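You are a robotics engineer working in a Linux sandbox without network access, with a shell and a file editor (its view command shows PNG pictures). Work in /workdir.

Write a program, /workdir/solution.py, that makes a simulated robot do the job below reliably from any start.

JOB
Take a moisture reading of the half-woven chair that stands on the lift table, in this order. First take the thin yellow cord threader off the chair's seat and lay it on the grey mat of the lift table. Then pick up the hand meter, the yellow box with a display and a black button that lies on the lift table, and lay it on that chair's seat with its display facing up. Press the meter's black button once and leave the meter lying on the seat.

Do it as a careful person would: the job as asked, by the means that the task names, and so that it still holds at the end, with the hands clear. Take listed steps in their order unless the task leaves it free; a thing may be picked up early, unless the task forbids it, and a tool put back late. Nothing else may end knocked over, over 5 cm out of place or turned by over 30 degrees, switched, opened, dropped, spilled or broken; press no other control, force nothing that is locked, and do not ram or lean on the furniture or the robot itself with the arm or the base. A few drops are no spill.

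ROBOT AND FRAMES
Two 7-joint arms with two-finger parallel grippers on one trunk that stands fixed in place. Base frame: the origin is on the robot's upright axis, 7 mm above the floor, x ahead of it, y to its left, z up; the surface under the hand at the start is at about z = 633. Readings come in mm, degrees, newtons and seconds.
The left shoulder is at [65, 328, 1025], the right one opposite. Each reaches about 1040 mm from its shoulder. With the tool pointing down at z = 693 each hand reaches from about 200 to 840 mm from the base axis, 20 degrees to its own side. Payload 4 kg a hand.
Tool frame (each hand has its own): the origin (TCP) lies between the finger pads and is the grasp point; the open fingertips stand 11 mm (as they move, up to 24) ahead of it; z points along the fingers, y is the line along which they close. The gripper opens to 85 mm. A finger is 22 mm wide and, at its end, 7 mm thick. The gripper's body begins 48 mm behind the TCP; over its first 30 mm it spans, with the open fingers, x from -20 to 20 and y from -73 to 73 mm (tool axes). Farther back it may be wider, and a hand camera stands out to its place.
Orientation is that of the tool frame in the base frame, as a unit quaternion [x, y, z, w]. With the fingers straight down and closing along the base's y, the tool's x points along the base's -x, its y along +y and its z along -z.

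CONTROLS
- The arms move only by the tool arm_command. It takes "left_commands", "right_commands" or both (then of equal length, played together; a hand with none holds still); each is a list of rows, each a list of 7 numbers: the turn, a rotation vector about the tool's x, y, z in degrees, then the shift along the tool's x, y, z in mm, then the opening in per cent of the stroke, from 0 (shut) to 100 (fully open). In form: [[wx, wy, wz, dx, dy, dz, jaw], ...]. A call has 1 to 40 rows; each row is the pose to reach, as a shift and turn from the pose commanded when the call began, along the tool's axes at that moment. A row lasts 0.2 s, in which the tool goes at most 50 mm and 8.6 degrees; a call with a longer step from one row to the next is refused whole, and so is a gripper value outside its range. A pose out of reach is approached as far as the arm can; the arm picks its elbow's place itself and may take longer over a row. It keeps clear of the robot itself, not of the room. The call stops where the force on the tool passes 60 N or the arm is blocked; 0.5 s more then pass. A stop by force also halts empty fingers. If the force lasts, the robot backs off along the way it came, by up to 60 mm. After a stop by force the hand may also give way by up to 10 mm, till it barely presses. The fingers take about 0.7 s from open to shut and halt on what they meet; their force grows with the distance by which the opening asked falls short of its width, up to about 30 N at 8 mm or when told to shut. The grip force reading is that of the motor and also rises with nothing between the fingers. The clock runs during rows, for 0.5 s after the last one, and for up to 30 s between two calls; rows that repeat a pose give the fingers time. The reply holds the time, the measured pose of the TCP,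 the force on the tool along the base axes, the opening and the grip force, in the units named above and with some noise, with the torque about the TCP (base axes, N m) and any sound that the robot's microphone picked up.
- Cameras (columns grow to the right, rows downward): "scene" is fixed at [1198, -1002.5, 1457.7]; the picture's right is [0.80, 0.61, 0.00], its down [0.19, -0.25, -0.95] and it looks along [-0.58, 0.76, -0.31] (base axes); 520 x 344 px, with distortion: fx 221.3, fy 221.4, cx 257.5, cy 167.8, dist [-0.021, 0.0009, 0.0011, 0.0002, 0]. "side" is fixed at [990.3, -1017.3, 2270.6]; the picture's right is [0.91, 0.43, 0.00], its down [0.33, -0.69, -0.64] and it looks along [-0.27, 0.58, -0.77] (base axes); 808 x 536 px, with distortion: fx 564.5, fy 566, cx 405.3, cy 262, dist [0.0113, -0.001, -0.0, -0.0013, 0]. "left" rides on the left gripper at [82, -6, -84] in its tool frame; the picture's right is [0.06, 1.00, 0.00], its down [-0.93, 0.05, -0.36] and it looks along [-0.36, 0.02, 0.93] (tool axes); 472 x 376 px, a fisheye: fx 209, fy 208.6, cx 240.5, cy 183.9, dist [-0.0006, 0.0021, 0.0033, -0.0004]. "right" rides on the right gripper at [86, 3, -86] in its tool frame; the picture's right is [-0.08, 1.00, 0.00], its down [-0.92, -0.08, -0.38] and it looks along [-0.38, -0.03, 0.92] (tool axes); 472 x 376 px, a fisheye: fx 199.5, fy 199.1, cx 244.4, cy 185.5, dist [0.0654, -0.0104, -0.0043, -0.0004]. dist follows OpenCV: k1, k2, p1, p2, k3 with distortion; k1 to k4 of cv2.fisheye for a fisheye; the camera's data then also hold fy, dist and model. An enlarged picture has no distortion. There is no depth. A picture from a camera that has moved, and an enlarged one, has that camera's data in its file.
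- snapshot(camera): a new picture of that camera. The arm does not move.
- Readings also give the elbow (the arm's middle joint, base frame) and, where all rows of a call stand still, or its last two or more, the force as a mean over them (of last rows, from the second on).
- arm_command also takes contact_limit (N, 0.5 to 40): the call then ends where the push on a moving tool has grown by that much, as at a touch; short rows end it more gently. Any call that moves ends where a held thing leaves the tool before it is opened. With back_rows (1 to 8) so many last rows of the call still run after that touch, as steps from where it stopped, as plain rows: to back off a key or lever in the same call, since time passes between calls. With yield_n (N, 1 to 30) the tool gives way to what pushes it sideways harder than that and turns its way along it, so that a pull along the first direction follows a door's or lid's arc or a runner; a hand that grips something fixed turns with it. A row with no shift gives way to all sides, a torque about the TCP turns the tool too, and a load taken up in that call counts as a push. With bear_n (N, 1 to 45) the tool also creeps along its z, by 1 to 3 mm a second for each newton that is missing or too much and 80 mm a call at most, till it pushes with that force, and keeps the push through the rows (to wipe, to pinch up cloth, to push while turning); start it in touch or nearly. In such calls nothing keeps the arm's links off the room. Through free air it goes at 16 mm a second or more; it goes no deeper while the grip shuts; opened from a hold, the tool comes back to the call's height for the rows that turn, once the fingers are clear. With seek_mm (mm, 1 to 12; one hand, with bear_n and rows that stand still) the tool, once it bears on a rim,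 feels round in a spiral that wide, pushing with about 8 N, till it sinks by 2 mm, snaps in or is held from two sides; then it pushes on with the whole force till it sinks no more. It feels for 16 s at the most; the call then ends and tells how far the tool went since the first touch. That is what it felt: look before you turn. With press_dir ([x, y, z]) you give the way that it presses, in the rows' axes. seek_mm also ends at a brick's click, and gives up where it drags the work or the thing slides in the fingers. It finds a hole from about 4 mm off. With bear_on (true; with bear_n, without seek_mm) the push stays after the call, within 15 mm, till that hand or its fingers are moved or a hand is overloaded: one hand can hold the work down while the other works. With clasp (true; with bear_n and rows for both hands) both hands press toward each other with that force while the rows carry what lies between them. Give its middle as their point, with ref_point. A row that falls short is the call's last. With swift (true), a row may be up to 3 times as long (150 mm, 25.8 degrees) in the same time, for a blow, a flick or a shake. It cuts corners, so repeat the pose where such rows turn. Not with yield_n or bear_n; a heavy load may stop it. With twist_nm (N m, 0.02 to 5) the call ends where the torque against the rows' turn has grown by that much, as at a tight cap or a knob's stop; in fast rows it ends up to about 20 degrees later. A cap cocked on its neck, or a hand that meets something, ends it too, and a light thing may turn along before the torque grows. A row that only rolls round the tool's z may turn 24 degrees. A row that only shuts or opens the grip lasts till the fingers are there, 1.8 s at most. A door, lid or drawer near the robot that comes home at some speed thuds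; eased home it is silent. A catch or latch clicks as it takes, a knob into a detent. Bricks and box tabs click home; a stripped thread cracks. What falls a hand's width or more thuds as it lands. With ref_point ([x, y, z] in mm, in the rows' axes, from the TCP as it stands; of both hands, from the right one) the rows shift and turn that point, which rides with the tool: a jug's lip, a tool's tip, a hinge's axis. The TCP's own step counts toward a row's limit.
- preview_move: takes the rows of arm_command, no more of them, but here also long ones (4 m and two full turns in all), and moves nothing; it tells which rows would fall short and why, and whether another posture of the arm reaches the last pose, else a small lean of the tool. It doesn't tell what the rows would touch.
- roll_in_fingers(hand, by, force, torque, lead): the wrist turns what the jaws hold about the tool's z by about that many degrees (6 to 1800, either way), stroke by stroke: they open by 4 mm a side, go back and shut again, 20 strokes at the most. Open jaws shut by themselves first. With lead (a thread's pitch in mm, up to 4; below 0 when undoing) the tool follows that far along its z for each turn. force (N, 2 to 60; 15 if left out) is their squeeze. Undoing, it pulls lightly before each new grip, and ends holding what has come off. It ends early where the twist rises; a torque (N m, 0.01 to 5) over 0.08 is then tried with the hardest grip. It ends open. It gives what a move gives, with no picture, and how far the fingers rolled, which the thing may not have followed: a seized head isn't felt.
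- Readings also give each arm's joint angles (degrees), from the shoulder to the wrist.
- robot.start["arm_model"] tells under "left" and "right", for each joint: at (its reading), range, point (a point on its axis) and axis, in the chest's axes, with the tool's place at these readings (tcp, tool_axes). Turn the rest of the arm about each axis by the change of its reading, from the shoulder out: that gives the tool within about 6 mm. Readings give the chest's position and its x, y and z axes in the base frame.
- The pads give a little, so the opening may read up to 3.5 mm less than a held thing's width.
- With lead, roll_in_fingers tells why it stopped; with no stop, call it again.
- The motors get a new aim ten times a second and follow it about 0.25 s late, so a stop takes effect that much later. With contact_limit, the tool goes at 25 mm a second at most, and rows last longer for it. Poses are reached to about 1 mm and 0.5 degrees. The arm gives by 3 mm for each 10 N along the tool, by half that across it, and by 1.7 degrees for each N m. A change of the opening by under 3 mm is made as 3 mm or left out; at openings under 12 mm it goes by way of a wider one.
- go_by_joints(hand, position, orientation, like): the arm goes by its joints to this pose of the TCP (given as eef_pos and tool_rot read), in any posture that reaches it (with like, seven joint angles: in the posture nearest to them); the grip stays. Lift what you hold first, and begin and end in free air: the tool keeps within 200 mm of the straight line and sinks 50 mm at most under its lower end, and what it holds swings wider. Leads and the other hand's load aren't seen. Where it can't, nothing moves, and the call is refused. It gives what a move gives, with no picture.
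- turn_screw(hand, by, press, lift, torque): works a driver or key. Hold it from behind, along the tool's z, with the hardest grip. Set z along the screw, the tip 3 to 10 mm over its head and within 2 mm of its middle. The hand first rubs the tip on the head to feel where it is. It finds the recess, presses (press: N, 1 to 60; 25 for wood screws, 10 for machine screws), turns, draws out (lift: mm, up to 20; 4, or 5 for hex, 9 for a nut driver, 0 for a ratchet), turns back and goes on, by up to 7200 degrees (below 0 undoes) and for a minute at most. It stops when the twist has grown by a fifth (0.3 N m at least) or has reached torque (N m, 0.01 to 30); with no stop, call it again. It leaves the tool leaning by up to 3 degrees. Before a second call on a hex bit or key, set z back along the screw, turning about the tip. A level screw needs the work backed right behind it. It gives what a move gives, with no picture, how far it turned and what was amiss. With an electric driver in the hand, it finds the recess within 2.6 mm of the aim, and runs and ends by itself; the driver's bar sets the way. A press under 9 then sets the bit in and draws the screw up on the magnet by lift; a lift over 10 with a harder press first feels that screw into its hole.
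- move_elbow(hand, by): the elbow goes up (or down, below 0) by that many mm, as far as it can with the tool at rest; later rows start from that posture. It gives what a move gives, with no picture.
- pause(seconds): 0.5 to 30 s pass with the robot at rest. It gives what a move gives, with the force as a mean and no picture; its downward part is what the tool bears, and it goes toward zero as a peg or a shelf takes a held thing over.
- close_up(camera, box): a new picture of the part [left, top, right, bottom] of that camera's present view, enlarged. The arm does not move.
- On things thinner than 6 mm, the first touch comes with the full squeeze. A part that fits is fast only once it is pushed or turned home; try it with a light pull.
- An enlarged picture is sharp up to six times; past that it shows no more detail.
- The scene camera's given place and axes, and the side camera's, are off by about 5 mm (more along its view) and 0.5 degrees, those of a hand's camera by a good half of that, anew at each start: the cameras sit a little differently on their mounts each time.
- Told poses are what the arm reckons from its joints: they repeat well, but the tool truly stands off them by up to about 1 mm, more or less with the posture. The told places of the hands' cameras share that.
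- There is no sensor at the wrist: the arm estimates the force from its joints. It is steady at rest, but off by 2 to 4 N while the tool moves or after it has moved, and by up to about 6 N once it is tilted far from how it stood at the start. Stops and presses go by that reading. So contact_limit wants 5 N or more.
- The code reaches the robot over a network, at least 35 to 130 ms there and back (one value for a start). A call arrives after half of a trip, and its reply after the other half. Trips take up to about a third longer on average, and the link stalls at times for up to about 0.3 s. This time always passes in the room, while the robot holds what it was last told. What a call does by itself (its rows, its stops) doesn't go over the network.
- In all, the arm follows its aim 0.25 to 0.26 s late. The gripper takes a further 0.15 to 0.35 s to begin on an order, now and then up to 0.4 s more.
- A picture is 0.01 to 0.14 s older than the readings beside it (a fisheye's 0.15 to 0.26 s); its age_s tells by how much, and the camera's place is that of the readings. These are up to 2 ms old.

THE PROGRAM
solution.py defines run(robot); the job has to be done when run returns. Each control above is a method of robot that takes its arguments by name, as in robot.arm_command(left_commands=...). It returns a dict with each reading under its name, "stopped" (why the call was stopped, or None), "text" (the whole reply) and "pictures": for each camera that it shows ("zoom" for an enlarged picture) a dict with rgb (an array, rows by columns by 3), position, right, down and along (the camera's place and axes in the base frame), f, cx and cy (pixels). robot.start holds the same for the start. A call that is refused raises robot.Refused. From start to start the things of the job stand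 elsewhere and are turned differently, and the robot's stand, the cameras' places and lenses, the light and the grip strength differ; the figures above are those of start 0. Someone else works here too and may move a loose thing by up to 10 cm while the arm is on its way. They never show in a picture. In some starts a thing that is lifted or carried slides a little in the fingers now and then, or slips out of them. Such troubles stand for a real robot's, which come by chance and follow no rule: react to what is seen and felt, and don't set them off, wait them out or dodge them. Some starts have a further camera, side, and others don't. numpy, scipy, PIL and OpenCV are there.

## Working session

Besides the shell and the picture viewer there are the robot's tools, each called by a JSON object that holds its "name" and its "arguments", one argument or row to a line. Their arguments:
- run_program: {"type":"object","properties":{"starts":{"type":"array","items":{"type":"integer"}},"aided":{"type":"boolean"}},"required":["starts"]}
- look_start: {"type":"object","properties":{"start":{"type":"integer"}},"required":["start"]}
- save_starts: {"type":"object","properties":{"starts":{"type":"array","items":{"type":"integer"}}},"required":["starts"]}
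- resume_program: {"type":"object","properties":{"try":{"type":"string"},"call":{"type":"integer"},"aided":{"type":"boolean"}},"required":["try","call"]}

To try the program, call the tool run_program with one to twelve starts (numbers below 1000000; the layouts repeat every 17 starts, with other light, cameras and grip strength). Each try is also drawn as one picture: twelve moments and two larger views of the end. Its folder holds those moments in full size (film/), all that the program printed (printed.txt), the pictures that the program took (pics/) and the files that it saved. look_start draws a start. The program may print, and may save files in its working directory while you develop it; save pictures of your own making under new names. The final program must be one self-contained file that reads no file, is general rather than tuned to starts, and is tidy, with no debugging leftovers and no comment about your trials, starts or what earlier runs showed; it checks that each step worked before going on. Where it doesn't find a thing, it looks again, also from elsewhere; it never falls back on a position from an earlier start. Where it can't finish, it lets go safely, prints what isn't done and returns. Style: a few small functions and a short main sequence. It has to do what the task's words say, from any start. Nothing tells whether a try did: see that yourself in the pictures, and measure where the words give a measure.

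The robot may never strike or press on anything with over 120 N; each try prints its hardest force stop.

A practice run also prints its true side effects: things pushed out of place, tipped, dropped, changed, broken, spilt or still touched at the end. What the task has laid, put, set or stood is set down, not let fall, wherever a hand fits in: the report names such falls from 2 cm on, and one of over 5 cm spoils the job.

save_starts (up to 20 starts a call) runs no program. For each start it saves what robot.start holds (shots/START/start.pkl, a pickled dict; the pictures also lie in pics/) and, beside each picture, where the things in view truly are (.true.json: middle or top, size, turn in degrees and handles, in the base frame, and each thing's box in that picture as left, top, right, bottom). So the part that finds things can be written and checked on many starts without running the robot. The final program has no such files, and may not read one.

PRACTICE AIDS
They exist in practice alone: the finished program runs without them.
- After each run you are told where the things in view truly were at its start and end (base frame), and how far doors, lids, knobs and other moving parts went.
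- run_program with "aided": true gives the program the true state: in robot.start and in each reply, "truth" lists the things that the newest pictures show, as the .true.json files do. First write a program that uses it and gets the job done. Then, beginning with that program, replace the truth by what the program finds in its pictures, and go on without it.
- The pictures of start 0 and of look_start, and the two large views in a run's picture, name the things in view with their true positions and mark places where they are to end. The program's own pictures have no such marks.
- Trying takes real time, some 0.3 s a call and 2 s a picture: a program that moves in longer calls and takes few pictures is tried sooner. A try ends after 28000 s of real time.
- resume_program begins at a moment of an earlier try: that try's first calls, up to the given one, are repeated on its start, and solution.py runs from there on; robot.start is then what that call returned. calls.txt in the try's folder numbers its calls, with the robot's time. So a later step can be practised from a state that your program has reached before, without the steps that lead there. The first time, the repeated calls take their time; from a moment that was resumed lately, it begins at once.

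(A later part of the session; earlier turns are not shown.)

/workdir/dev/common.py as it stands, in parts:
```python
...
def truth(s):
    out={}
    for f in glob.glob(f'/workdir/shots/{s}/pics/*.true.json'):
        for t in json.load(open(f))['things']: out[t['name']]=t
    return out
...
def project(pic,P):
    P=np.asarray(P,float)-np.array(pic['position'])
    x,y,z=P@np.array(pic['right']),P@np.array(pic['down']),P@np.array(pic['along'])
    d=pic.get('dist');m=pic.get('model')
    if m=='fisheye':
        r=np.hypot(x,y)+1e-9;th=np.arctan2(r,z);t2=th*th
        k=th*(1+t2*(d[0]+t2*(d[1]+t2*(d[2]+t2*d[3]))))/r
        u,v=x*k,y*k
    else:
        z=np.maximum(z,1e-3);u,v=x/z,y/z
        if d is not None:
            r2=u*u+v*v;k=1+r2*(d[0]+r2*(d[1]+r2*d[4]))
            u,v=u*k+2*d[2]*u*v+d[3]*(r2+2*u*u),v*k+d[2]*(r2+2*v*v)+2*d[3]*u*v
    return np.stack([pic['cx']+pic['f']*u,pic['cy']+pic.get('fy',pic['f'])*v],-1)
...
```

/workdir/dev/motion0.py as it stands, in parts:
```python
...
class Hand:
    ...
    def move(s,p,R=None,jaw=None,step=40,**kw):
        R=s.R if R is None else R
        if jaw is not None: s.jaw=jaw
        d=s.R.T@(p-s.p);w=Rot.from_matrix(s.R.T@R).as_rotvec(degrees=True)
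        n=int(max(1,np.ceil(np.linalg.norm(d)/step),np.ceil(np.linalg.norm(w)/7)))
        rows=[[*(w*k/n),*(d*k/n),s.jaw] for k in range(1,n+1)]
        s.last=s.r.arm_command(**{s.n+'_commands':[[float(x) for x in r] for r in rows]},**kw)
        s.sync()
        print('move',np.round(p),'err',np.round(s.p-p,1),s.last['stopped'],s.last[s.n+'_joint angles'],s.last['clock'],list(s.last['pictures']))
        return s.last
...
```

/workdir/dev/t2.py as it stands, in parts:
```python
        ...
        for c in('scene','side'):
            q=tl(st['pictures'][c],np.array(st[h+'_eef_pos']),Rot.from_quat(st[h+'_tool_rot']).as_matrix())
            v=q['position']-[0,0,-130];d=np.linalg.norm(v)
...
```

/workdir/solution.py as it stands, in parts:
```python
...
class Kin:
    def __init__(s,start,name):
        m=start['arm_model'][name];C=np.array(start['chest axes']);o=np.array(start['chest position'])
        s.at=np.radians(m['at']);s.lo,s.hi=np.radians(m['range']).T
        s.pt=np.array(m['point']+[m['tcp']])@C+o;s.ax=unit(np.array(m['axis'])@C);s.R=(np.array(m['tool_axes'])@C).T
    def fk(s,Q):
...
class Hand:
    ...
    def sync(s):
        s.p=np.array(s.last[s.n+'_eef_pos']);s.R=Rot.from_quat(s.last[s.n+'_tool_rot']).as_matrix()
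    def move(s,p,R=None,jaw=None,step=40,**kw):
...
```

View /workdir/tmp/m.png

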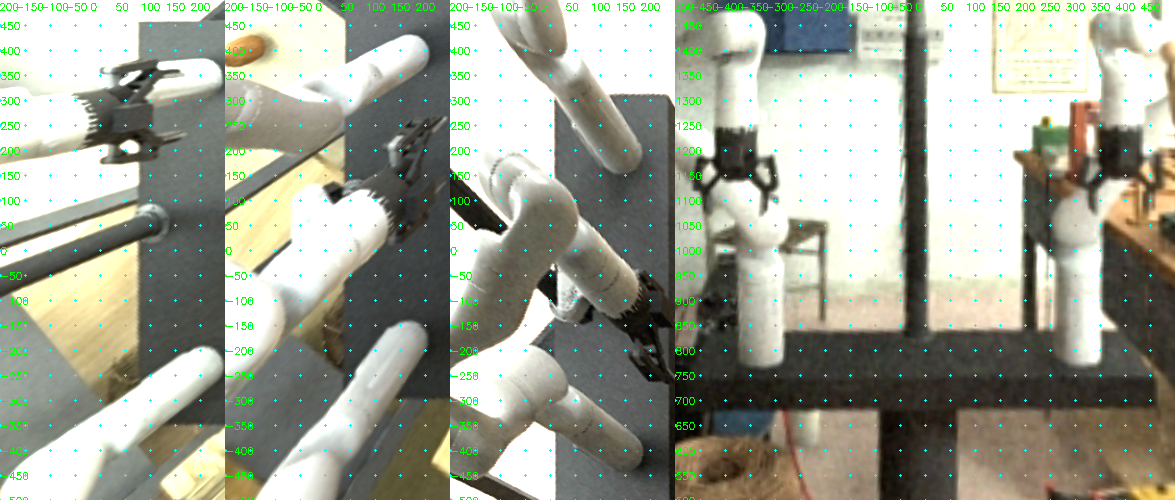

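```bash
cd /workdir/dev && mkdir -p parts && cat > parts/a_head.py <<'EOF'
"""Takes a moisture reading of the half-woven chair on the lift table.

Places are in mm in the chair's frame, which is found anew by the cameras: the origin lies
on the mat under the chair, x points to the table's end with the tools, y to the backrest
and z up. Poses are 4 x 4 matrices; most functions also take whole stacks of them.
"""
from collections import namedtuple

import cv2
import numpy as np
from numpy.linalg import inv, norm
from scipy.spatial.transform import Rotation

RNG = np.random.default_rng(0)


def both_sides(rods):
    return np.vstack([rods, np.multiply(rods, [-1, 1, 1, -1, 1, 1, 1])])


# Rods are (one end, other end, radius); balls are (middle, radius).
BARE_WOOD = both_sides([
    (225, -194, 30, 226, -194, 350, 16), (178, 132, 30, 178, 132, 400, 15.5),  # legs
    (180, 144, 520, 184, 186, 730, 15), (221, -170, 301, 181, 105, 300, 8.5),  # post, rung
    (200, -172, 160, 25, -31, 158, 10.5), (150, 108, 160, 25, 11, 159, 10.5),  # cross
    (5, -194, 421, 55, -194, 421, 12), (5, 131, 428, 55, 131, 428, 13),  # seat rails
    (206, -62, 437, 192, 45, 437, 12), (160, 180, 712, 10, 200, 716, 36),  # side rail, crest
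    (160, 153, 547, 85, 165, 547, 12), (75, 166, 547, 10, 169, 547, 12)])  # back rail
FURNITURE = np.vstack([both_sides([
    (226, -194, 0, 226, -194, 428, 25), (178, 132, 0, 178, 132, 460, 18),
    (178, 132, 460, 186, 195, 770, 20), (224, -190, 300, 180, 130, 300, 16),
    (226, -194, 160, -178, 132, 160, 13), (220, -190, 434, 182, 130, 434, 20),
    (226, -194, 421, 0, -194, 421, 19), (178, 131, 428, 0, 131, 428, 19),
    (160, -175, 410, 140, 110, 410, 30), (100, -175, 410, 90, 110, 410, 30),
    (30, -175, 410, 30, 110, 410, 30), (178, 150, 547, 0, 170, 547, 14),
    (182, 165, 600, 0, 180, 600, 14), (182, 172, 650, 0, 188, 650, 14),
    (185, 180, 700, 0, 196, 700, 14), (185, 188, 740, 0, 205, 760, 16)]),
    (437, -78, 15, 235, -121, 299, 3),  # tie cord
    (235, 255, 15, 390, 245, 15, 22), (235, 330, 20, 400, 320, 20, 28)])  # stapler
TRUNK = np.array([(110, -420, 712, 110, 420, 712, 42), (0, -420, 690, 0, 420, 690, 70),
                  (-50, 0, 700, -50, 0, 1600, 45), (0, -50, 1580, 0, 50, 1580, 90)])
HAND = np.array([(0, 45, -62, 27), (0, -45, -62, 27), (0, 0, -110, 41), (0, 0, -160, 39),
                 (0, 0, -210, 40), (0, 0, -260, 48), (84, 0, -98, 21), (-32, 0, -100, 24),
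                 (55, 26, -153, 24), (55, -26, -153, 24)])
FINGERS = np.array([(0, 45, -12, 25), (0, -45, -12, 25), (0, 0, 5, 22)])

# A level is (height, lowest x and y, highest x and y).
SEAT = (442, (-250, -220), (250, 170))
TABLE = (0, (-60, -255), (455, 350))
MAT_FRONT = (0, (235, -205), (380, 22))
WOVEN_BAND = (110, -11, 439)

# A thing's x runs along it, its y is gripped; parts are boxes (middle, half sizes).
Thing = namedtuple('Thing', 'name parts balls')
THREADER = Thing('cord threader',
                 np.array([(0, 0, 0, 19.5, 10.5, 5.5), (50, 0, 0, 30.5, 2.2, 2.2)]),
                 np.array([(0, 0, 0, 20), (40, 0, 0, 12), (70, 0, 0, 12)]))
METER = Thing('meter',
              np.array([(0, 0, 0, 59.5, 24.5, 12), (-10.5, 0, 17.5, 8, 8, 5.5),
                        (30, 0, 12.5, 11, 19, 0.5)]),
              np.array([(-38, 0, 0, 28), (0, 0, 0, 28), (42, 0, 0, 28)]))


class Trouble(Exception):
    """A step did not work."""


# ---------------------------------------------------------------- geometry

def unit(vectors):
    return vectors / (norm(vectors, axis=-1, keepdims=True) + 1e-9)


def grid(*ranges):
    return np.stack(np.meshgrid(*ranges), -1).reshape(-1, len(ranges)).astype(float)


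def shift(x=0, y=0, z=0):
    at = np.stack(np.broadcast_arrays(x, y, z), -1)
    pose = np.tile(np.eye(4), at.shape[:-1] + (1, 1))
    pose[..., :3, 3] = at
    return pose


def turn(axis, degrees):
    i, j = {'x': (1, 2), 'y': (2, 0), 'z': (0, 1)}[axis]
    pose, angle = shift(np.zeros_like(degrees)), np.radians(degrees)
    pose[..., i, i] = pose[..., j, j] = np.cos(angle)
    pose[..., j, i], pose[..., i, j] = np.sin(angle), -np.sin(angle)
    return pose


def posed(values):
    """The pose of x, y, z, yaw and, where given, pitch and roll."""
    pose = shift(*values.T[:3])
    for axis, degrees in zip('zyx', values.T[3:]):
        pose = pose @ turn(axis, degrees)
    return pose


def rotated(pose, vectors):
    return vectors @ np.swapaxes(pose[..., :3, :3], -1, -2)


def moved(pose, points):
    return rotated(pose, np.atleast_2d(points)) + pose[..., None, :3, 3]


def rod_distance(points, rods):
    flat, rods = np.float32(points).reshape(-1, 3), np.float32(rods)
    end, span = rods[:, :3], rods[:, 3:6] - rods[:, :3]
    along, length = flat @ span.T - (end * span).sum(1), (span ** 2).sum(1)
    share = np.clip(along / length, 0, 1)
    square = ((flat ** 2).sum(1)[:, None] - 2 * flat @ end.T + (end ** 2).sum(1)
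              + share * (share * length - 2 * along))
    return (np.sqrt(np.abs(square)) - rods[:, 6]).min(1).reshape(points.shape[:-1])


def depth_inside(level, points):
    return np.minimum(points[..., :2] - level[1], level[2] - points[..., :2]).min(-1)


def improve(score, pool, spread, rounds, keep=12, brood=120):
    """Breeds the best rows of the pool, ever more finely; gives the best and its score."""
    marks = score(pool)
    for scale in np.geomspace(1, 0.06, rounds):
        best = np.argsort(-marks)[:keep]
        pool, marks = pool[best], marks[best]
        a, b, c = pool[RNG.integers(len(pool), size=(3, brood))]
        young = a + (b - c) * RNG.random((brood, 1)) + RNG.normal(size=a.shape) * spread * scale
        pool, marks = np.vstack([pool, young]), np.r_[marks, score(young)]
    return pool[marks.argmax()], marks.max()

EOF
cat > parts/b_see.py <<'EOF'

# ---------------------------------------------------------------- pictures

def camera_pose(picture):
    axes = [picture[key] for key in ('right', 'down', 'along', 'position')]
    return np.vstack([np.transpose(axes), (0, 0, 0, 1)])


def in_frame(picture, frame=np.eye(4)):
    return dict(picture, pose=inv(frame) @ camera_pose(picture))


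def project(picture, points):
    pose = picture['pose']
    x, y, z = np.moveaxis((points - pose[:3, 3]) @ pose[:3, :3], -1, 0)
    off_axis = np.hypot(x, y) + 1e-9
    if picture.get('model') == 'fisheye':
        radius, terms = np.arctan2(off_axis, np.maximum(z, 0)), picture['dist']
    else:
        radius, terms = off_axis / np.maximum(z, 1e-3), picture.get('dist', ())[:2]
    scale = radius * np.polyval([*terms[::-1], 1], np.minimum(radius, 1.8) ** 2) / off_axis
    return np.stack([picture['cx'] + picture['f'] * x * scale,
                     picture['cy'] + picture.get('fy', picture['f']) * y * scale], -1)


def sample(image, pixels):
    return cv2.remap(image, np.float32(pixels), None, cv2.INTER_LINEAR)


def top_view(picture, level, cell=2):
    """The picture laid flat on a level, and the place of each of its cells."""
    height, low, high = level
    x, y = np.meshgrid(*(np.arange(a, b, cell) for a, b in zip(low, high)))
    places = np.dstack([x, y, np.full(x.shape, height + 8.0)])
    return np.float32(sample(picture['rgb'], project(picture, places))), places


def edge_map(picture, blur_mm):
    """For each pixel: the direction of an edge (its angle doubled) and a warm tint."""
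    light = cv2.GaussianBlur(np.log(np.float32(picture['rgb']) + 15), (0, 0), 0.8)
    dx, dy = cv2.Sobel(light, -1, 1, 0) / 8, cv2.Sobel(light, -1, 0, 1) / 8
    xx, yy, xy = (dx * dx).sum(2), (dy * dy).sum(2), (dx * dy).sum(2)
    warm = np.clip(4 * (light[..., 0] - light[..., 2]), 0, 1)
    layers = np.dstack([(yy - xx) / (xx + yy + 0.01), -2 * xy / (xx + yy + 0.01), warm])
    distance = 600 if picture.get('model') == 'fisheye' else 1300
    return cv2.GaussianBlur(layers, (0, 0), max(0.5, blur_mm * picture['f'] / distance))


def chair_scorer(pictures, blur_mm):
    """Rates rows of x, y, z, yaw (base frame) by the edges along the chair's bare wood."""
    rods = [np.linspace(rod, rod[[3, 4, 5, 3, 4, 5, 6]] + np.r_[0, 0, 0, rod[3:6] - rod[:3], 0],
                        2 + int(norm(rod[3:6] - rod[:3]) / (15 + 3 * blur_mm)))
            for rod in BARE_WOOD]
    rods = np.vstack(rods)
    maps = [(in_frame(picture), edge_map(picture, blur_mm)) for picture in pictures]

    def match(picture, edges, chairs):
        points, along = moved(chairs, rods[:, :3]), rotated(chairs, unit(rods[:, 3:6] - rods[:, :3]))
        across = unit(np.cross(points - picture['position'], along)) * rods[:, 6:]
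        middle = project(picture, points)
        side, ahead = (project(picture, points + way) - middle for way in (across, along))
        angle = 2 * np.arctan2(ahead[..., 1], ahead[..., 0])
        seen = sample(edges, middle + side) + sample(edges, middle - side)
        aligned = seen[..., 0] * np.cos(angle) + seen[..., 1] * np.sin(angle)
        return (aligned * (0.3 + sample(edges, middle)[..., 2])).mean(1)

    return lambda pool: np.concatenate([
        np.mean([match(*pair, posed(part)) for pair in maps], 0)
        for part in np.array_split(pool, len(pool) // 1000 + 1)])


def find_chair(pictures):
    """Searches all the space before the robot; gives x, y, z, yaw and how well they fit."""
    pool = grid(range(300, 1150, 40), range(-800, 801, 40), [640], range(0, 360, 12))
    for blur_mm, keep, brood in ((20, 800, 12), (10, 200, 20), (6, 40, 40)):
        best = pool[np.argsort(-chair_scorer(pictures, blur_mm)(pool))[:keep]]
        scatter = RNG.normal(size=(keep * brood, 4)) * blur_mm * [0.7, 0.7, 0.4, 0.2]
        pool = np.vstack([best, np.repeat(best, brood, 0) + scatter])
    return improve(chair_scorer(pictures, 3), pool, [5, 5, 5, 1], 10)


def refit_chair(pictures, guess):
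    for blur_mm in (6, 2):
        spread = np.multiply(blur_mm, [1.3, 1.3, 1.3, 0.2])
        guess, _ = improve(chair_scorer(pictures, blur_mm), guess[None], spread, 14)
    return guess


def yellowness(rgb):
    red, green, blue = np.moveaxis(np.float32(rgb), -1, 0)
    return (np.minimum(1.2 * red, green) - blue - 0.5 * np.maximum(red - green, 0)) / (np.maximum(red, green) + 25)


def bare_mat(picture):
    """Gives a function that tells how far places on the mat are from what lies on it."""
    rgb, _ = top_view(picture, TABLE)
    ribs = cv2.morphologyEx(cv2.GaussianBlur(rgb, (0, 0), 0.7), cv2.MORPH_CLOSE, np.ones((5, 5)))
    light = np.log(ribs + 10)
    tint = light - light.mean(2, keepdims=True)
    tint -= np.median(tint[30:230, 150:225], axis=(0, 1))
    grey = np.uint8(40 * light.mean(2))
    contrast = (np.float32(grey) - cv2.medianBlur(grey, 51)) / 40
    bare = (norm(tint, axis=2) < 0.15) & (np.abs(contrast) < 0.4)
    room = 2 * cv2.distanceTransform(cv2.medianBlur(np.uint8(bare), 3), cv2.DIST_L2, 5)
    return lambda points: sample(room, (points[..., :2] - TABLE[1]) / 2)

EOF
cat > parts/c_arm.py <<'EOF'

# ---------------------------------------------------------------- the arm

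def links(start, side, chair, joints):
    """For rows of joint angles: the joints' places, their axes and the tool's pose."""
    model = start['arm_model'][side]
    chest, tool = shift(*start['chest position']), shift(*model['tcp'])
    chest[:3, :3], tool[:3, :3] = np.transpose(start['chest axes']), np.transpose(model['tool_axes'])
    link = np.tile(inv(chair) @ chest, (len(joints), 1, 1))
    places, axes = [], []
    for point, axis, angle in zip(model['point'], unit(np.array(model['axis'])),
                                  np.radians(joints - model['at']).T[..., None, None]):
        places.append(moved(link, point)[:, 0])
        axes.append(rotated(link, axis))
        twist = np.zeros((4, 4))
        twist[:3] = np.c_[np.cross(np.eye(3), axis), np.cross(point, axis)]
        link = link @ (np.eye(4) + np.sin(angle) * twist + (1 - np.cos(angle)) * (twist @ twist))
    return np.stack(places, 1), np.stack(axes, 1), link @ tool


class Arm:
    """The working arm: its readings, its plain moves and its camera."""

    def __init__(self, robot, side, chair):
        self.robot, self.side, self.chair = robot, side, chair
        self.reply, self.opening, self.load = robot.start, 85, np.empty((0, 4))
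        self.low, self.high = np.transpose(robot.start['arm_model'][side]['range'])

    def read(self, name):
        return np.array(self.reply[f'{self.side}_{name}'])

    def tool(self):
        pose = shift(*self.read('eef_pos'))
        pose[:3, :3] = Rotation.from_quat(self.read('tool_rot')).as_matrix()
        return inv(self.chair) @ pose

    def links(self, joints):
        return links(self.robot.start, self.side, self.chair, joints)

    def command(self, steps, **options):
        rows = np.c_[steps, np.full(len(steps), self.opening / 0.85)].round(3).tolist()
        self.reply = self.robot.arm_command(**{f'{self.side}_commands': rows}, **options)

    def jaws(self, opening):
        self.opening = opening
        self.command(np.zeros((2, 6)))

    def glide(self, goal, speed, **options):
        """Goes straight toward the goal; tells whether it got there."""
        step = inv(self.tool()) @ goal
        spin = Rotation.from_matrix(step[:3, :3]).as_rotvec(degrees=True)
        count = min(40, 1 + int(max(norm(spin) / 6, norm(step[:3, 3]) / (0.2 * speed))))
        self.command(np.linspace(0, np.r_[spin, step[:3, 3]], count + 1)[1:], **options)
        return not self.reply['stopped'] and norm((self.tool() - goal)[:3, 3]) < 5

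    def line(self, goal, speed=100, **options):
        if not self.glide(goal, speed, **options):
            raise Trouble(self.reply['stopped'] or 'the hand fell short of its goal')

    def touch_down(self, depth, force):
        """Sinks slowly till the hand, or what it holds, meets something."""
        self.glide(shift(z=-depth) @ self.tool(), 9, contact_limit=force)
        if not self.reply['stopped']:
            raise Trouble('the hand met nothing where it should have')

    def swing(self, joints):
        pose = self.chair @ self.links(joints[None])[2][0]
        self.reply = self.robot.go_by_joints(
            hand=self.side, position=pose[:3, 3].tolist(), like=joints.tolist(),
            orientation=Rotation.from_matrix(pose[:3, :3]).as_quat().tolist())
        if self.reply['stopped']:
            raise Trouble(self.reply['stopped'])

    def snapshot(self):
        return in_frame(self.robot.snapshot(camera=self.side)['pictures'][self.side], self.chair)

    def close_up(self, view, place, radius):
        """Enlarges the part of the present view that shows a ball round the place."""
        rim = project(view, place + radius * unit(grid(*[(-1, 0, 1)] * 3)))
        low, high = np.clip([rim.min(0), rim.max(0)], 0, view['rgb'].shape[1::-1]).astype(int)
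        reply = self.robot.close_up(camera=self.side, box=[*low.tolist(), *high.tolist()])
        return in_frame(reply['pictures']['zoom'], self.chair)


# ---------------------------------------------------------------- planning

def solve(arm, goals, joints, rounds=30):
    """Inverse kinematics from the given angles; tells which of the goals were reached."""
    for _ in range(rounds):
        places, axes, tool = arm.links(joints)
        error = np.c_[(goals - tool)[:, :3, 3] / 300,
                      np.cross(tool[:, :3, :3], goals[:, :3, :3], axis=1).sum(2) / 2]
        slope = np.dstack([np.cross(axes, tool[:, None, :3, 3] - places) / 300, axes])
        step = slope @ np.linalg.solve(np.swapaxes(slope, 1, 2) @ slope + 0.002 * np.eye(6),
                                       error[..., None])
        step = np.degrees(step[..., 0] / np.maximum(1, 2 * np.abs(step).max(1)))
        joints = np.clip(joints + step, arm.low + 4, arm.high - 4)
    return joints, (norm(error, axis=1) < 0.005) & (np.abs(goals - tool)[:, :3, :3].max((1, 2)) < 0.1)


def obstacles(arm):
    """Rods for the furniture, the robot's trunk and its resting arm."""
    start, other = arm.robot.start, {'left': 'right', 'right': 'left'}[arm.side]
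    places, _, tool = links(start, other, arm.chair, np.array([start[f'{other}_joint angles']]))
    resting = np.vstack([places[0, [1, 3, 5]], tool[0, :3, 3]])
    trunk = moved(inv(arm.chair), TRUNK[:, :6].reshape(-1, 3)).reshape(-1, 6)
    return np.vstack([FURNITURE, np.c_[trunk, TRUNK[:, 6]],
                      np.c_[resting[:-1], resting[1:], (70, 70, 100)]])


def clearance(arm, joints, balls=HAND):
    """The least gap between the arm, with these balls on its tool, and all around it."""
    places, _, tool = arm.links(joints)
    limbs = [np.linspace(places[:, a], places[:, b], 6, axis=1)[:, 1:] for a, b in ((1, 3), (3, 5))]
    points = np.hstack([*limbs, moved(tool, balls[:, :3])])
    radii = np.r_[70, 70, 70, 75, 90, 75, 65, 60, 60, 65, balls[:, 3]]
    return (np.minimum(rod_distance(points, obstacles(arm)), points[..., 2] - 25) - radii).min(1)


def postures(arm, stations, tries):
    """For each list of poses, to be passed in a row: angles for its first, and their strain."""
    goals = np.repeat(stations, tries, 0)
    now = arm.read('joint angles')
    joints = now + RNG.normal(size=(len(goals), 7)) * [40, 25, 50, 15, 60, 40, 110]
    strain = np.zeros(len(goals))
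    for index in reversed(range(goals.shape[1])):
        live = np.isfinite(strain)
        if live.any():
            joints[live], reached = solve(arm, goals[live, index], joints[live], 12 if strain.any() else 30)
            room = clearance(arm, joints[live])
            slack = np.minimum(joints[live] - arm.low - [0, 0, 0, 15, 0, 0, 0], arm.high - joints[live])
            cost = np.maximum(0, 25 - room) / 5 + np.maximum(0, 18 - slack).sum(1) / 8
            strain[live] = np.where(reached & (room > 0), np.maximum(strain[live], cost), np.inf)
    strain += norm((joints - now) * [1, 1, 1, 1, 1, 1, 0.4], axis=1) / 90
    best = strain.reshape(-1, tries).argmin(1) + tries * np.arange(len(stations))
    return joints[best], strain[best]


def route(arm, goal):
    """Postures to pass so that arm and load keep clear, with the hand over the table."""
    now, balls = arm.read('joint angles'), np.vstack([HAND, FINGERS, arm.load])

    def corners(vias):
        inner = np.clip(vias.reshape(-1, 2, 7), arm.low + 3, arm.high - 3)
        return np.insert(inner, [0, 2], [now, goal], axis=1)

    def steps(vias, count):
        ends = corners(vias)
        return np.linspace(ends[:, :-1], ends[:, 1:], count, endpoint=False, axis=2).reshape(-1, 7)

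    def score(vias):
        joints = steps(vias, 10)
        hand = arm.links(joints)[2][:, :3, 3]
        risk = (np.maximum(0, 45 - clearance(arm, joints, balls)) ** 2
                + np.maximum(0, 30 - depth_inside(TABLE, hand)) ** 2 / 20)
        travel = norm(np.diff(hand.reshape(len(vias), -1, 3), axis=1), axis=2).sum(1)
        turning = norm(np.diff(corners(vias), axis=1), axis=(1, 2))
        return -risk.reshape(len(vias), -1).mean(1) - travel / 10 - turning

    direct = np.linspace(now, goal, 4)[1:3].reshape(1, 14)
    needed = min(15, clearance(arm, np.array([now, goal]), balls).min() - 3)
    for spread in (12, 25, 45):
        vias, _ = improve(score, direct, spread, 16, keep=8, brood=60)
        if clearance(arm, steps(vias, 50), balls).min() > needed:
            return corners(vias)[0, 1:]
    return None


def reach(arm, stations, costs=0):
    """Takes the arm to the first pose of the handiest list of poses; gives that list's index."""
    joints, strain = postures(arm, stations, int(np.clip(2500 // len(stations), 6, 60)))
    total = strain + costs
    for index in np.argsort(total)[:min(5, np.isfinite(total).sum())]:
        way = route(arm, joints[index])
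        if way is not None:
            for posture in way:
                arm.swing(posture)
            return index
    raise Trouble('the arm has no clear way there')


def approach(tools):
    """For poses of the tool at work: where it waits and looks, where it sinks from, and they."""
    return np.stack([shift(z=35) @ tools @ shift(z=-50), shift(z=22) @ tools, tools], -3)


def look_at(arm, place, distance):
    """Points the hand's camera at a place, from any side where nothing is in the way."""
    yaw, tilt, roll = RNG.uniform((0, 0, 0), (360, 45, 360), (200, 3)).T
    cameras = (shift(*place) @ turn('z', yaw) @ turn('y', 180 + tilt) @ turn('z', roll)
               @ shift(z=-distance))
    sight = np.linspace(cameras[:, :3, 3], place, 20, axis=1)[:, :-4]
    hidden = np.maximum(0, 35 - rod_distance(sight, FURNITURE).min(1))
    tools = cameras @ turn('y', 12) @ shift(-84, 0, 85)
    reach(arm, tools[:, None], tilt / 20 + hidden / 10)

EOF
cat > parts/d_job.py <<'EOF'

# ---------------------------------------------------------------- the job

def take_bearings(robot):
    """Finds the chair and picks the arm nearer to the work."""
    pictures = robot.start['pictures']
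    guess, fit = find_chair(pictures.values())
    work = moved(posed(guess), (200, 50, 0))[0]
    return Arm(robot, 'left' if work[1] > 0 else 'right', posed(guess)), guess


def survey(arm, guess):
    """Looks the mat and the seat over, which also places the chair more exactly."""
    views = [arm.robot.start['pictures'][arm.side]]
    look_at(arm, (320, 0, 0), 560)
    views.append(arm.snapshot())
    mat = arm.close_up(views[-1], (300, 0, 0), 230)
    look_at(arm, (20, 20, SEAT[0]), 300)
    views.append(arm.snapshot())
    arm.chair = posed(refit_chair(views, guess))
    return bare_mat(in_frame(mat, arm.chair))


def grip_poses(along, pitch, flip, tips):
    """Tool poses in a thing's frame, with the fingertips' lowest edge at the height given."""
    angle = np.radians(pitch)
    lowest = 11 * np.abs(np.sin(angle)) + 5 * np.cos(angle)
    return (shift(along, 0, tips + lowest) @ turn('y', 180 + pitch) @ turn('z', flip)
            @ shift(z=-18))


def levelled(pose):
    return shift(*pose[:3, 3]) @ turn('z', np.degrees(np.arctan2(pose[1, 0], pose[0, 0])))


def holds(arm, thing):
    return arm.opening == 0 and arm.read('finger_gap') > 3


def pick(arm, thing, level, grips, costs, by_touch):
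    """Comes near, looks again and takes the thing with the handiest grip; gives its index."""
    pose = search(arm, thing, level)
    arm.jaws(2 * thing.parts[0, 4] + 28)
    for _ in range(4):
        index = reach(arm, approach(levelled(pose) @ grips), costs)
        before, pose = pose, search(arm, thing, level)
        if norm(moved(pose, thing.balls[:, :3]) - moved(before, thing.balls[:, :3]), axis=1).max() < 15:
            break
    wait, above, tool = approach(levelled(pose) @ grips[index])
    arm.line(above)
    if by_touch:
        arm.touch_down(40, 6)
        arm.line(shift(z=2) @ arm.tool())
    else:
        arm.line(tool, 25, contact_limit=8)
    arm.jaws(0)
    held = inv(arm.tool()) @ pose
    arm.load = np.c_[moved(held, thing.balls[:, :3]), thing.balls[:, 3]]
    arm.line(above, 50)
    arm.line(wait)
    if not holds(arm, thing):
        raise Trouble(f'the {thing.name} is not in the fingers')
    return index


def lay(arm, thing, tools, costs):
    stations = approach(tools)
    wait, above, tool = stations[reach(arm, stations, costs)]
    peek(arm, thing)
    arm.line(above)
    arm.touch_down(40, 6)
    arm.jaws(arm.read('finger_gap') + 16)
    arm.load = np.empty((0, 4))
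    arm.line(shift(z=30) @ arm.tool(), 50)
    arm.line(wait)
    arm.jaws(85)


def move_threader(arm, mat_room):
    pitch, flip, yaw, roll = grid(range(0, 61, 10), (0, 180), (0, -10, -20, -30), (5, 12, 19)).T
    grips = grip_poses(0, pitch, flip, -6)
    index = pick(arm, THREADER, SEAT, turn('x', roll) @ turn('z', yaw) @ grips,
                 (yaw / 20) ** 2 + ((roll - 11) / 7) ** 2 + (pitch / 50) ** 2, True)
    places = posed(grid(range(235, 381, 5), range(-205, 23, 5), [6], range(0, 360, 10)))
    outline = np.vstack([grid((-20, 0, 20), (-11, 11), [0]), grid((-10, 10), (-25, 25), [0]), grid(range(0, 86, 7), [0], [0])])
    room = np.concatenate([mat_room(moved(part, outline)).min(1) for part in np.array_split(places, 10)])
    inside = depth_inside(MAT_FRONT, moved(places, THREADER.balls[:2, :3])).min(1)
    gap = (rod_distance(moved(places @ grips[index], HAND[:, :3]), FURNITURE) - HAND[:, 3]).min(1)
    costs = np.maximum(0, 14 - room) / 2 + np.maximum(0, 15 - inside) / 5 + np.maximum(0, 25 - gap) / 5 + 20 * (gap < 0) + 20 * (inside < 0)
    best = np.argsort(costs)[:150]
    print('spots', [(places[i][:2, 3].tolist(), round(np.degrees(np.arctan2(places[i][1, 0], places[i][0, 0]))), round(float(room[i])), round(inside[i]), round(gap[i])) for i in best[:4]])
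    lay(arm, THREADER, places[best] @ grips[index], costs[best])
    search(arm, THREADER, TABLE)


def move_meter(arm):
    pitch, flip = grid(range(-35, 36, 10), (0, 180)).T
    grips = grip_poses(0, pitch, flip, -7)
    yaw = np.array([-20, -10, 0, 10, 20, 160, 170, 180, 190, 200])
    places = shift(*WOVEN_BAND) @ shift(z=13) @ turn('z', yaw)
    askew = 3 * np.abs(np.sin(np.radians(yaw)))
    strain = postures(arm, approach((places @ grips[:, None]).reshape(-1, 4, 4)), 12)[1]
    costs = (strain.reshape(len(grips), -1) + askew).min(1) + (pitch / 35) ** 2
    look_at(arm, (345, 110, 0), 300)
    index = pick(arm, METER, TABLE, grips, costs, False)
    print('grip', pitch[index], flip[index])
    lay(arm, METER, places @ grips[index], askew)


def press_button(arm):
    pose = search(arm, METER, SEAT)
    arm.jaws(0)
    pitch, flip, yaw = grid((10, 20, 30), (0, 180), range(0, 360, 15)).T
    presses = turn('z', yaw) @ turn('y', 180 + pitch) @ shift(11, 0, -24) @ turn('z', flip)
    button = lambda pose: shift(*moved(pose, (-10.5, 0, 23))[0])
    index = reach(arm, approach(button(pose) @ presses), pitch / 20)
    pose = search(arm, METER, SEAT)
    wait, above, tool = approach(button(pose) @ presses[index])
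    arm.line(shift(z=12) @ tool)
    arm.touch_down(28, 15)
    print('pressed to', (arm.tool() - tool)[:3, 3], arm.reply['text'][-300:])
    arm.glide(above, 60)
    print(arm.reply['text'][-200:])
    arm.line(wait)
    search(arm, METER, SEAT)


def run(robot):
    arm, guess = take_bearings(robot)
    mat_room = survey(arm, guess)
    move_threader(arm, mat_room)
    move_meter(arm)
    press_button(arm)
EOF
cat > parts/z_log.py <<'EOF'

# ======== development wrapper ========
import time,pickle
np.set_printoptions(suppress=True,precision=1,linewidth=200)
class Logged:
    def __init__(s,r):
        s.r=r;s.start=r.start;s.Refused=r.Refused;s.n=0;s.T={t['name']:t for t in r.start.get('truth',[])};s.arm=None;s.t=time.process_time();s.log=[]
    def __getattr__(s,name):
        f=getattr(s.r,name)
        def call(**kw):
            cpu=time.process_time()-s.t
            try: out=f(**kw)
            except s.r.Refused as e:
                print('REFUSED',name,e);raise
            s.n+=1;s.t=time.process_time()
            s.T.update({t['name']:t for t in out.get('truth',[])})
            a=s.arm
            if a is not None:
                if 'clock' in out:
                    old,a.reply=a.reply,out
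                    extra=[l for l in out['text'].split('\n') if not l.startswith(('clock','left','right','chest'))]
                    print(f"{s.n} t={out['clock']} cpu={cpu:.1f} {name[:5]} p={a.tool()[:3,3]} z={(a.tool()[:3,2]*100).round()} gap={a.read('finger_gap')} F={a.read('force')} q={a.read('joint angles').round().astype(int)}",(np.abs(a.read('joint angles')-kw['like']).max().round() if 'like' in kw else ''),' | '.join(extra)[:200])
                    a.reply=old
                else:
                    for c,p in out['pictures'].items():
                        s.log.append(dict(n=s.n,cam=c,pic={k:v for k,v in p.items() if k!='rgb'},truth=dict(s.T),tool=a.tool(),chair=a.chair,gap=float(a.read('finger_gap')),tag=TAG[0]))
                        pickle.dump(s.log,open('log.pkl','wb'))
            return out
        return call
TAG=['survey']
_init=Arm.__init__
def _i(self,robot,*a):
    _init(self,robot,*a);robot.arm=self
Arm.__init__=_i
def true_pose(T,chair,thing):
    if thing is THREADER:
        t=T['cord threader'];return inv(chair)@shift(*t['centre'])@turn('z',t['yaw'])@shift(-.3*t['size'][0])
    t=T['moisture meter'];return inv(chair)@shift(*t['centre'])@turn('z',t['yaw']+90)@shift(-7)
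_run=run
def run(robot):
    L=Logged(robot)
    try: _run(L)
    finally:
        c=L.T.get('half-woven chair')
        if L.arm: print('chair',L.arm.chair[:3,3],np.degrees(np.arctan2(L.arm.chair[1,0],L.arm.chair[0,0])).round(1),c and (c['centre'][:2],c['foot_top_z'][0],c['yaw']))
        print(' '*1500)
EOF
cat > parts/y_aid.py <<'EOF'

def search(arm,thing,level):
    TAG[0]=thing.name
    v=arm.snapshot();p=true_pose(arm.robot.T,arm.chair,thing)
    arm.close_up(v,moved(p,thing.balls[1,:3])[0],85)
    p=true_pose(arm.robot.T,arm.chair,thing)
    print('truth',thing.name,p[:3,3],np.degrees(np.arctan2(p[1,0],p[0,0])).round())
    return p
def peek(arm,thing): search(arm,thing,None)
EOF
cat parts/{a_head,b_see,c_arm,d_job,y_aid,z_log}.py > ../solution.py
cat > fake.py <<'EOF'
# kinematic stand-in for the robot, to try the planner without the simulator
import sys,importlib.util,time
import common as cm, numpy as np
from scipy.spatial.transform import Rotation
def load(path='/workdir/solution.py'):
    sp=importlib.util.spec_from_file_location('sol',path);m=importlib.util.module_from_spec(sp);sp.loader.exec_module(m);return m
class Fake:
    class Refused(Exception):pass
    def __init__(s,n,S):
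        s.S=S;s.start=cm.start(n);s.start['truth']=list(cm.truth(n).values());s.st={k:v for k,v in s.start.items()};s.st['text']='';s.a=None
    def arm(s,h):
        a=object.__new__(s.S.Arm);s.S._init(a,s,h,np.eye(4));a.reply=s.st;return a
    def setq(s,h,q):
        T=s.arm(h).links(q[None])[2][0];s.st=dict(s.st);s.st.update({h+'_joint angles':q,h+'_eef_pos':T[:3,3],h+'_tool_rot':Rotation.from_matrix(T[:3,:3]).as_quat(),'stopped':None})
    def go_by_joints(s,hand,position,orientation,like):
        d=np.abs(np.array(like)-s.st[hand+'_joint angles']).max();s.setq(hand,np.array(like));s.st['clock']=round(s.st['clock']+d/20+.8,1);return s.st
    def arm_command(s,contact_limit=None,**kw):
        (k,rows),=kw.items();h=k.split('_')[0];a=s.arm(h);r=np.array(rows[-1]);touch=contact_limit and len(rows)>12
        if touch:r[:6]*=.55
        D=s.S.shift(*r[3:6]);D[:3,:3]=Rotation.from_rotvec(r[:3],degrees=True).as_matrix()
        q,ok=s.S.solve(a,(a.tool()@D)[None],a.read('joint angles')[None]);s.setq(h,q[0])
        s.st[h+'_finger_gap']=r[6]*.85 or (22 if s.st[h+'_finger_gap']<50 else 50);s.st['stopped']='force' if touch else None;s.st['clock']=round(s.st['clock']+len(rows)*.2+.5,1);return s.st
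    def snapshot(s,camera): return {'pictures':{camera:s.start['pictures'][camera]}}
    def close_up(s,camera,box): return {'pictures':{'zoom':s.start['pictures'][camera]}}
if __name__=='__main__':
    import os;os.chdir('/tmp');S=load();S.run(Fake(int(sys.argv[1]),S))
EOF
time python3 fake.py 3 | cut -c1-170
```

```text
1 t=2.4 cpu=4.7 go_by p=[409.3  89.3 475.6] z=[  -1.    3. -100.] gap=85.3 F=[0. 0. 0.] q=[102 -35  73  89  33  99 108] 0.0 
2 t=4.7 cpu=0.0 go_by p=[395.2  44.6 468.3] z=[  -3.    9. -100.] gap=85.3 F=[0. 0. 0.] q=[ 97 -35  79  87  30  95  78] 0.0 
3 t=7.1 cpu=0.0 go_by p=[364.3 -43.8 459.7] z=[-14.  15. -98.] gap=85.3 F=[0. 0. 0.] q=[ 90 -39  86  82  31  90  46] 0.0 
6 t=8.4 cpu=0.8 go_by p=[285.4 -39.1 500.9] z=[-29.  11. -95.] gap=85.3 F=[0. 0. 0.] q=[ 99 -39  88  73  36  87  41] 0.0 
7 t=9.7 cpu=0.0 go_by p=[213.9 -26.4 549. ] z=[-44.   8. -90.] gap=85.3 F=[0. 0. 0.] q=[108 -38  90  63  40  84  36] 0.0 
8 t=11.0 cpu=0.0 go_by p=[152.   -7.2 602.5] z=[-57.   7. -82.] gap=85.3 F=[0. 0. 0.] q=[118 -38  93  54  44  81  32] 0.0 
truth cord threader [-107.2  110.6  447.7] 13.0
12 t=11.9 cpu=0.0 arm_c p=[145.5  -9.1 599.1] z=[-57.   7. -82.] gap=48.99995 F=[0. 0. 0.] q=[118 -38  93  54  44  81  32]  
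13 t=13.8 cpu=0.8 go_by p=[ 62.  -27.5 574.1] z=[-73.  29. -62.] gap=48.99995 F=[0. 0. 0.] q=[114 -47  97  57  31  59  17] 0.0 
14 t=15.2 cpu=0.0 go_by p=[ 17.8 -75.8 541.3] z=[-81.  27. -53.] gap=48.99995 F=[0. 0. 0.] q=[113 -53  99  58  31  48   5] 0.0 
15 t=17.0 cpu=0.0 go_by p=[-49.4  85.4 515.7] z=[-85.  35. -40.] gap=48.99995 F=[0. 0. 0.] q=[125 -56 102  68  43  27   1] 0.0 
truth cord threader [-107.2  110.6  447.7] 13.0
18 t=18.1 cpu=0.0 arm_c p=[-91.7 103.  482.8] z=[-85.  35. -40.] gap=48.99995 F=[0. 0. 0.] q=[132 -60 105  62  45  26   2]  
19 t=23.2 cpu=0.0 arm_c p=[-91.7 103.  460.8] z=[-85.  35. -40.] gap=48.99995 F=[0. 0. 0.] q=[132 -61 107  64  46  23   1]  
20 t=23.9 cpu=0.0 arm_c p=[-91.7 103.  462.8] z=[-85.  35. -40.] gap=48.99995 F=[0. 0. 0.] q=[132 -61 107  64  46  23   1]  
21 t=24.8 cpu=0.0 arm_c p=[-91.7 103.  462.8] z=[-85.  35. -40.] gap=22 F=[0. 0. 0.] q=[132 -61 107  64  46  23   1]  
22 t=25.9 cpu=0.0 arm_c p=[-91.7 103.  482.8] z=[-85.  35. -40.] gap=22 F=[0. 0. 0.] q=[132 -60 105  62  45  26   2]  
23 t=27.0 cpu=0.0 arm_c p=[-49.4  85.4 515.7] z=[-85.  35. -40.] gap=22 F=[0. 0. 0.] q=[125 -56 102  68  43  27   1]  
spots [([255.0, -65.0], 80, 16, 20, 53), ([250.0, -65.0], 60, 15, 15, 64), ([270.0, -45.0], 90, 16, 27, 36), ([250.0, -65.0], 70, 15, 15, 74)]
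chair [791.  542.4 649.3] -173.5 ([797.0, 548.0], 649.0, -173.0)
                                                                                                                                                                          Traceback (most recent call last):
  File "/workdir/dev/fake.py", line 26, in <module>
    import os;os.chdir('/tmp');S=load();S.run(Fake(int(sys.argv[1]),S))
                                        ~~~~~^^^^^^^^^^^^^^^^^^^^^^^^^^
  File "/workdir/solution.py", line 619, in run
    try: _run(L)
         ~~~~^^^
  File "/workdir/solution.py", line 566, in run
    move_threader(arm, mat_room)
    ~~~~~~~~~~~~~^^^^^^^^^^^^^^^
  File "/workdir/solution.py", line 527, in move_threader
    lay(arm, THREADER, places[best] @ grips[index], costs[best])
    ~~~^^^^^^^^^^^^^^^^^^^^^^^^^^^^^^^^^^^^^^^^^^^^^^^^^^^^^^^^^
  File "/workdir/solution.py", line 503, in lay
    wait, above, tool = stations[reach(arm, stations, costs)]
                                 ~~~~~^^^^^^^^^^^^^^^^^^^^^^
  File "/workdir/solution.py", line 418, in reach
    raise Trouble('the arm has no clear way there')
sol.Trouble: the arm has no clear way there

real	0m6.621s
user	0m8.058s
sys	0m0.465s
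```

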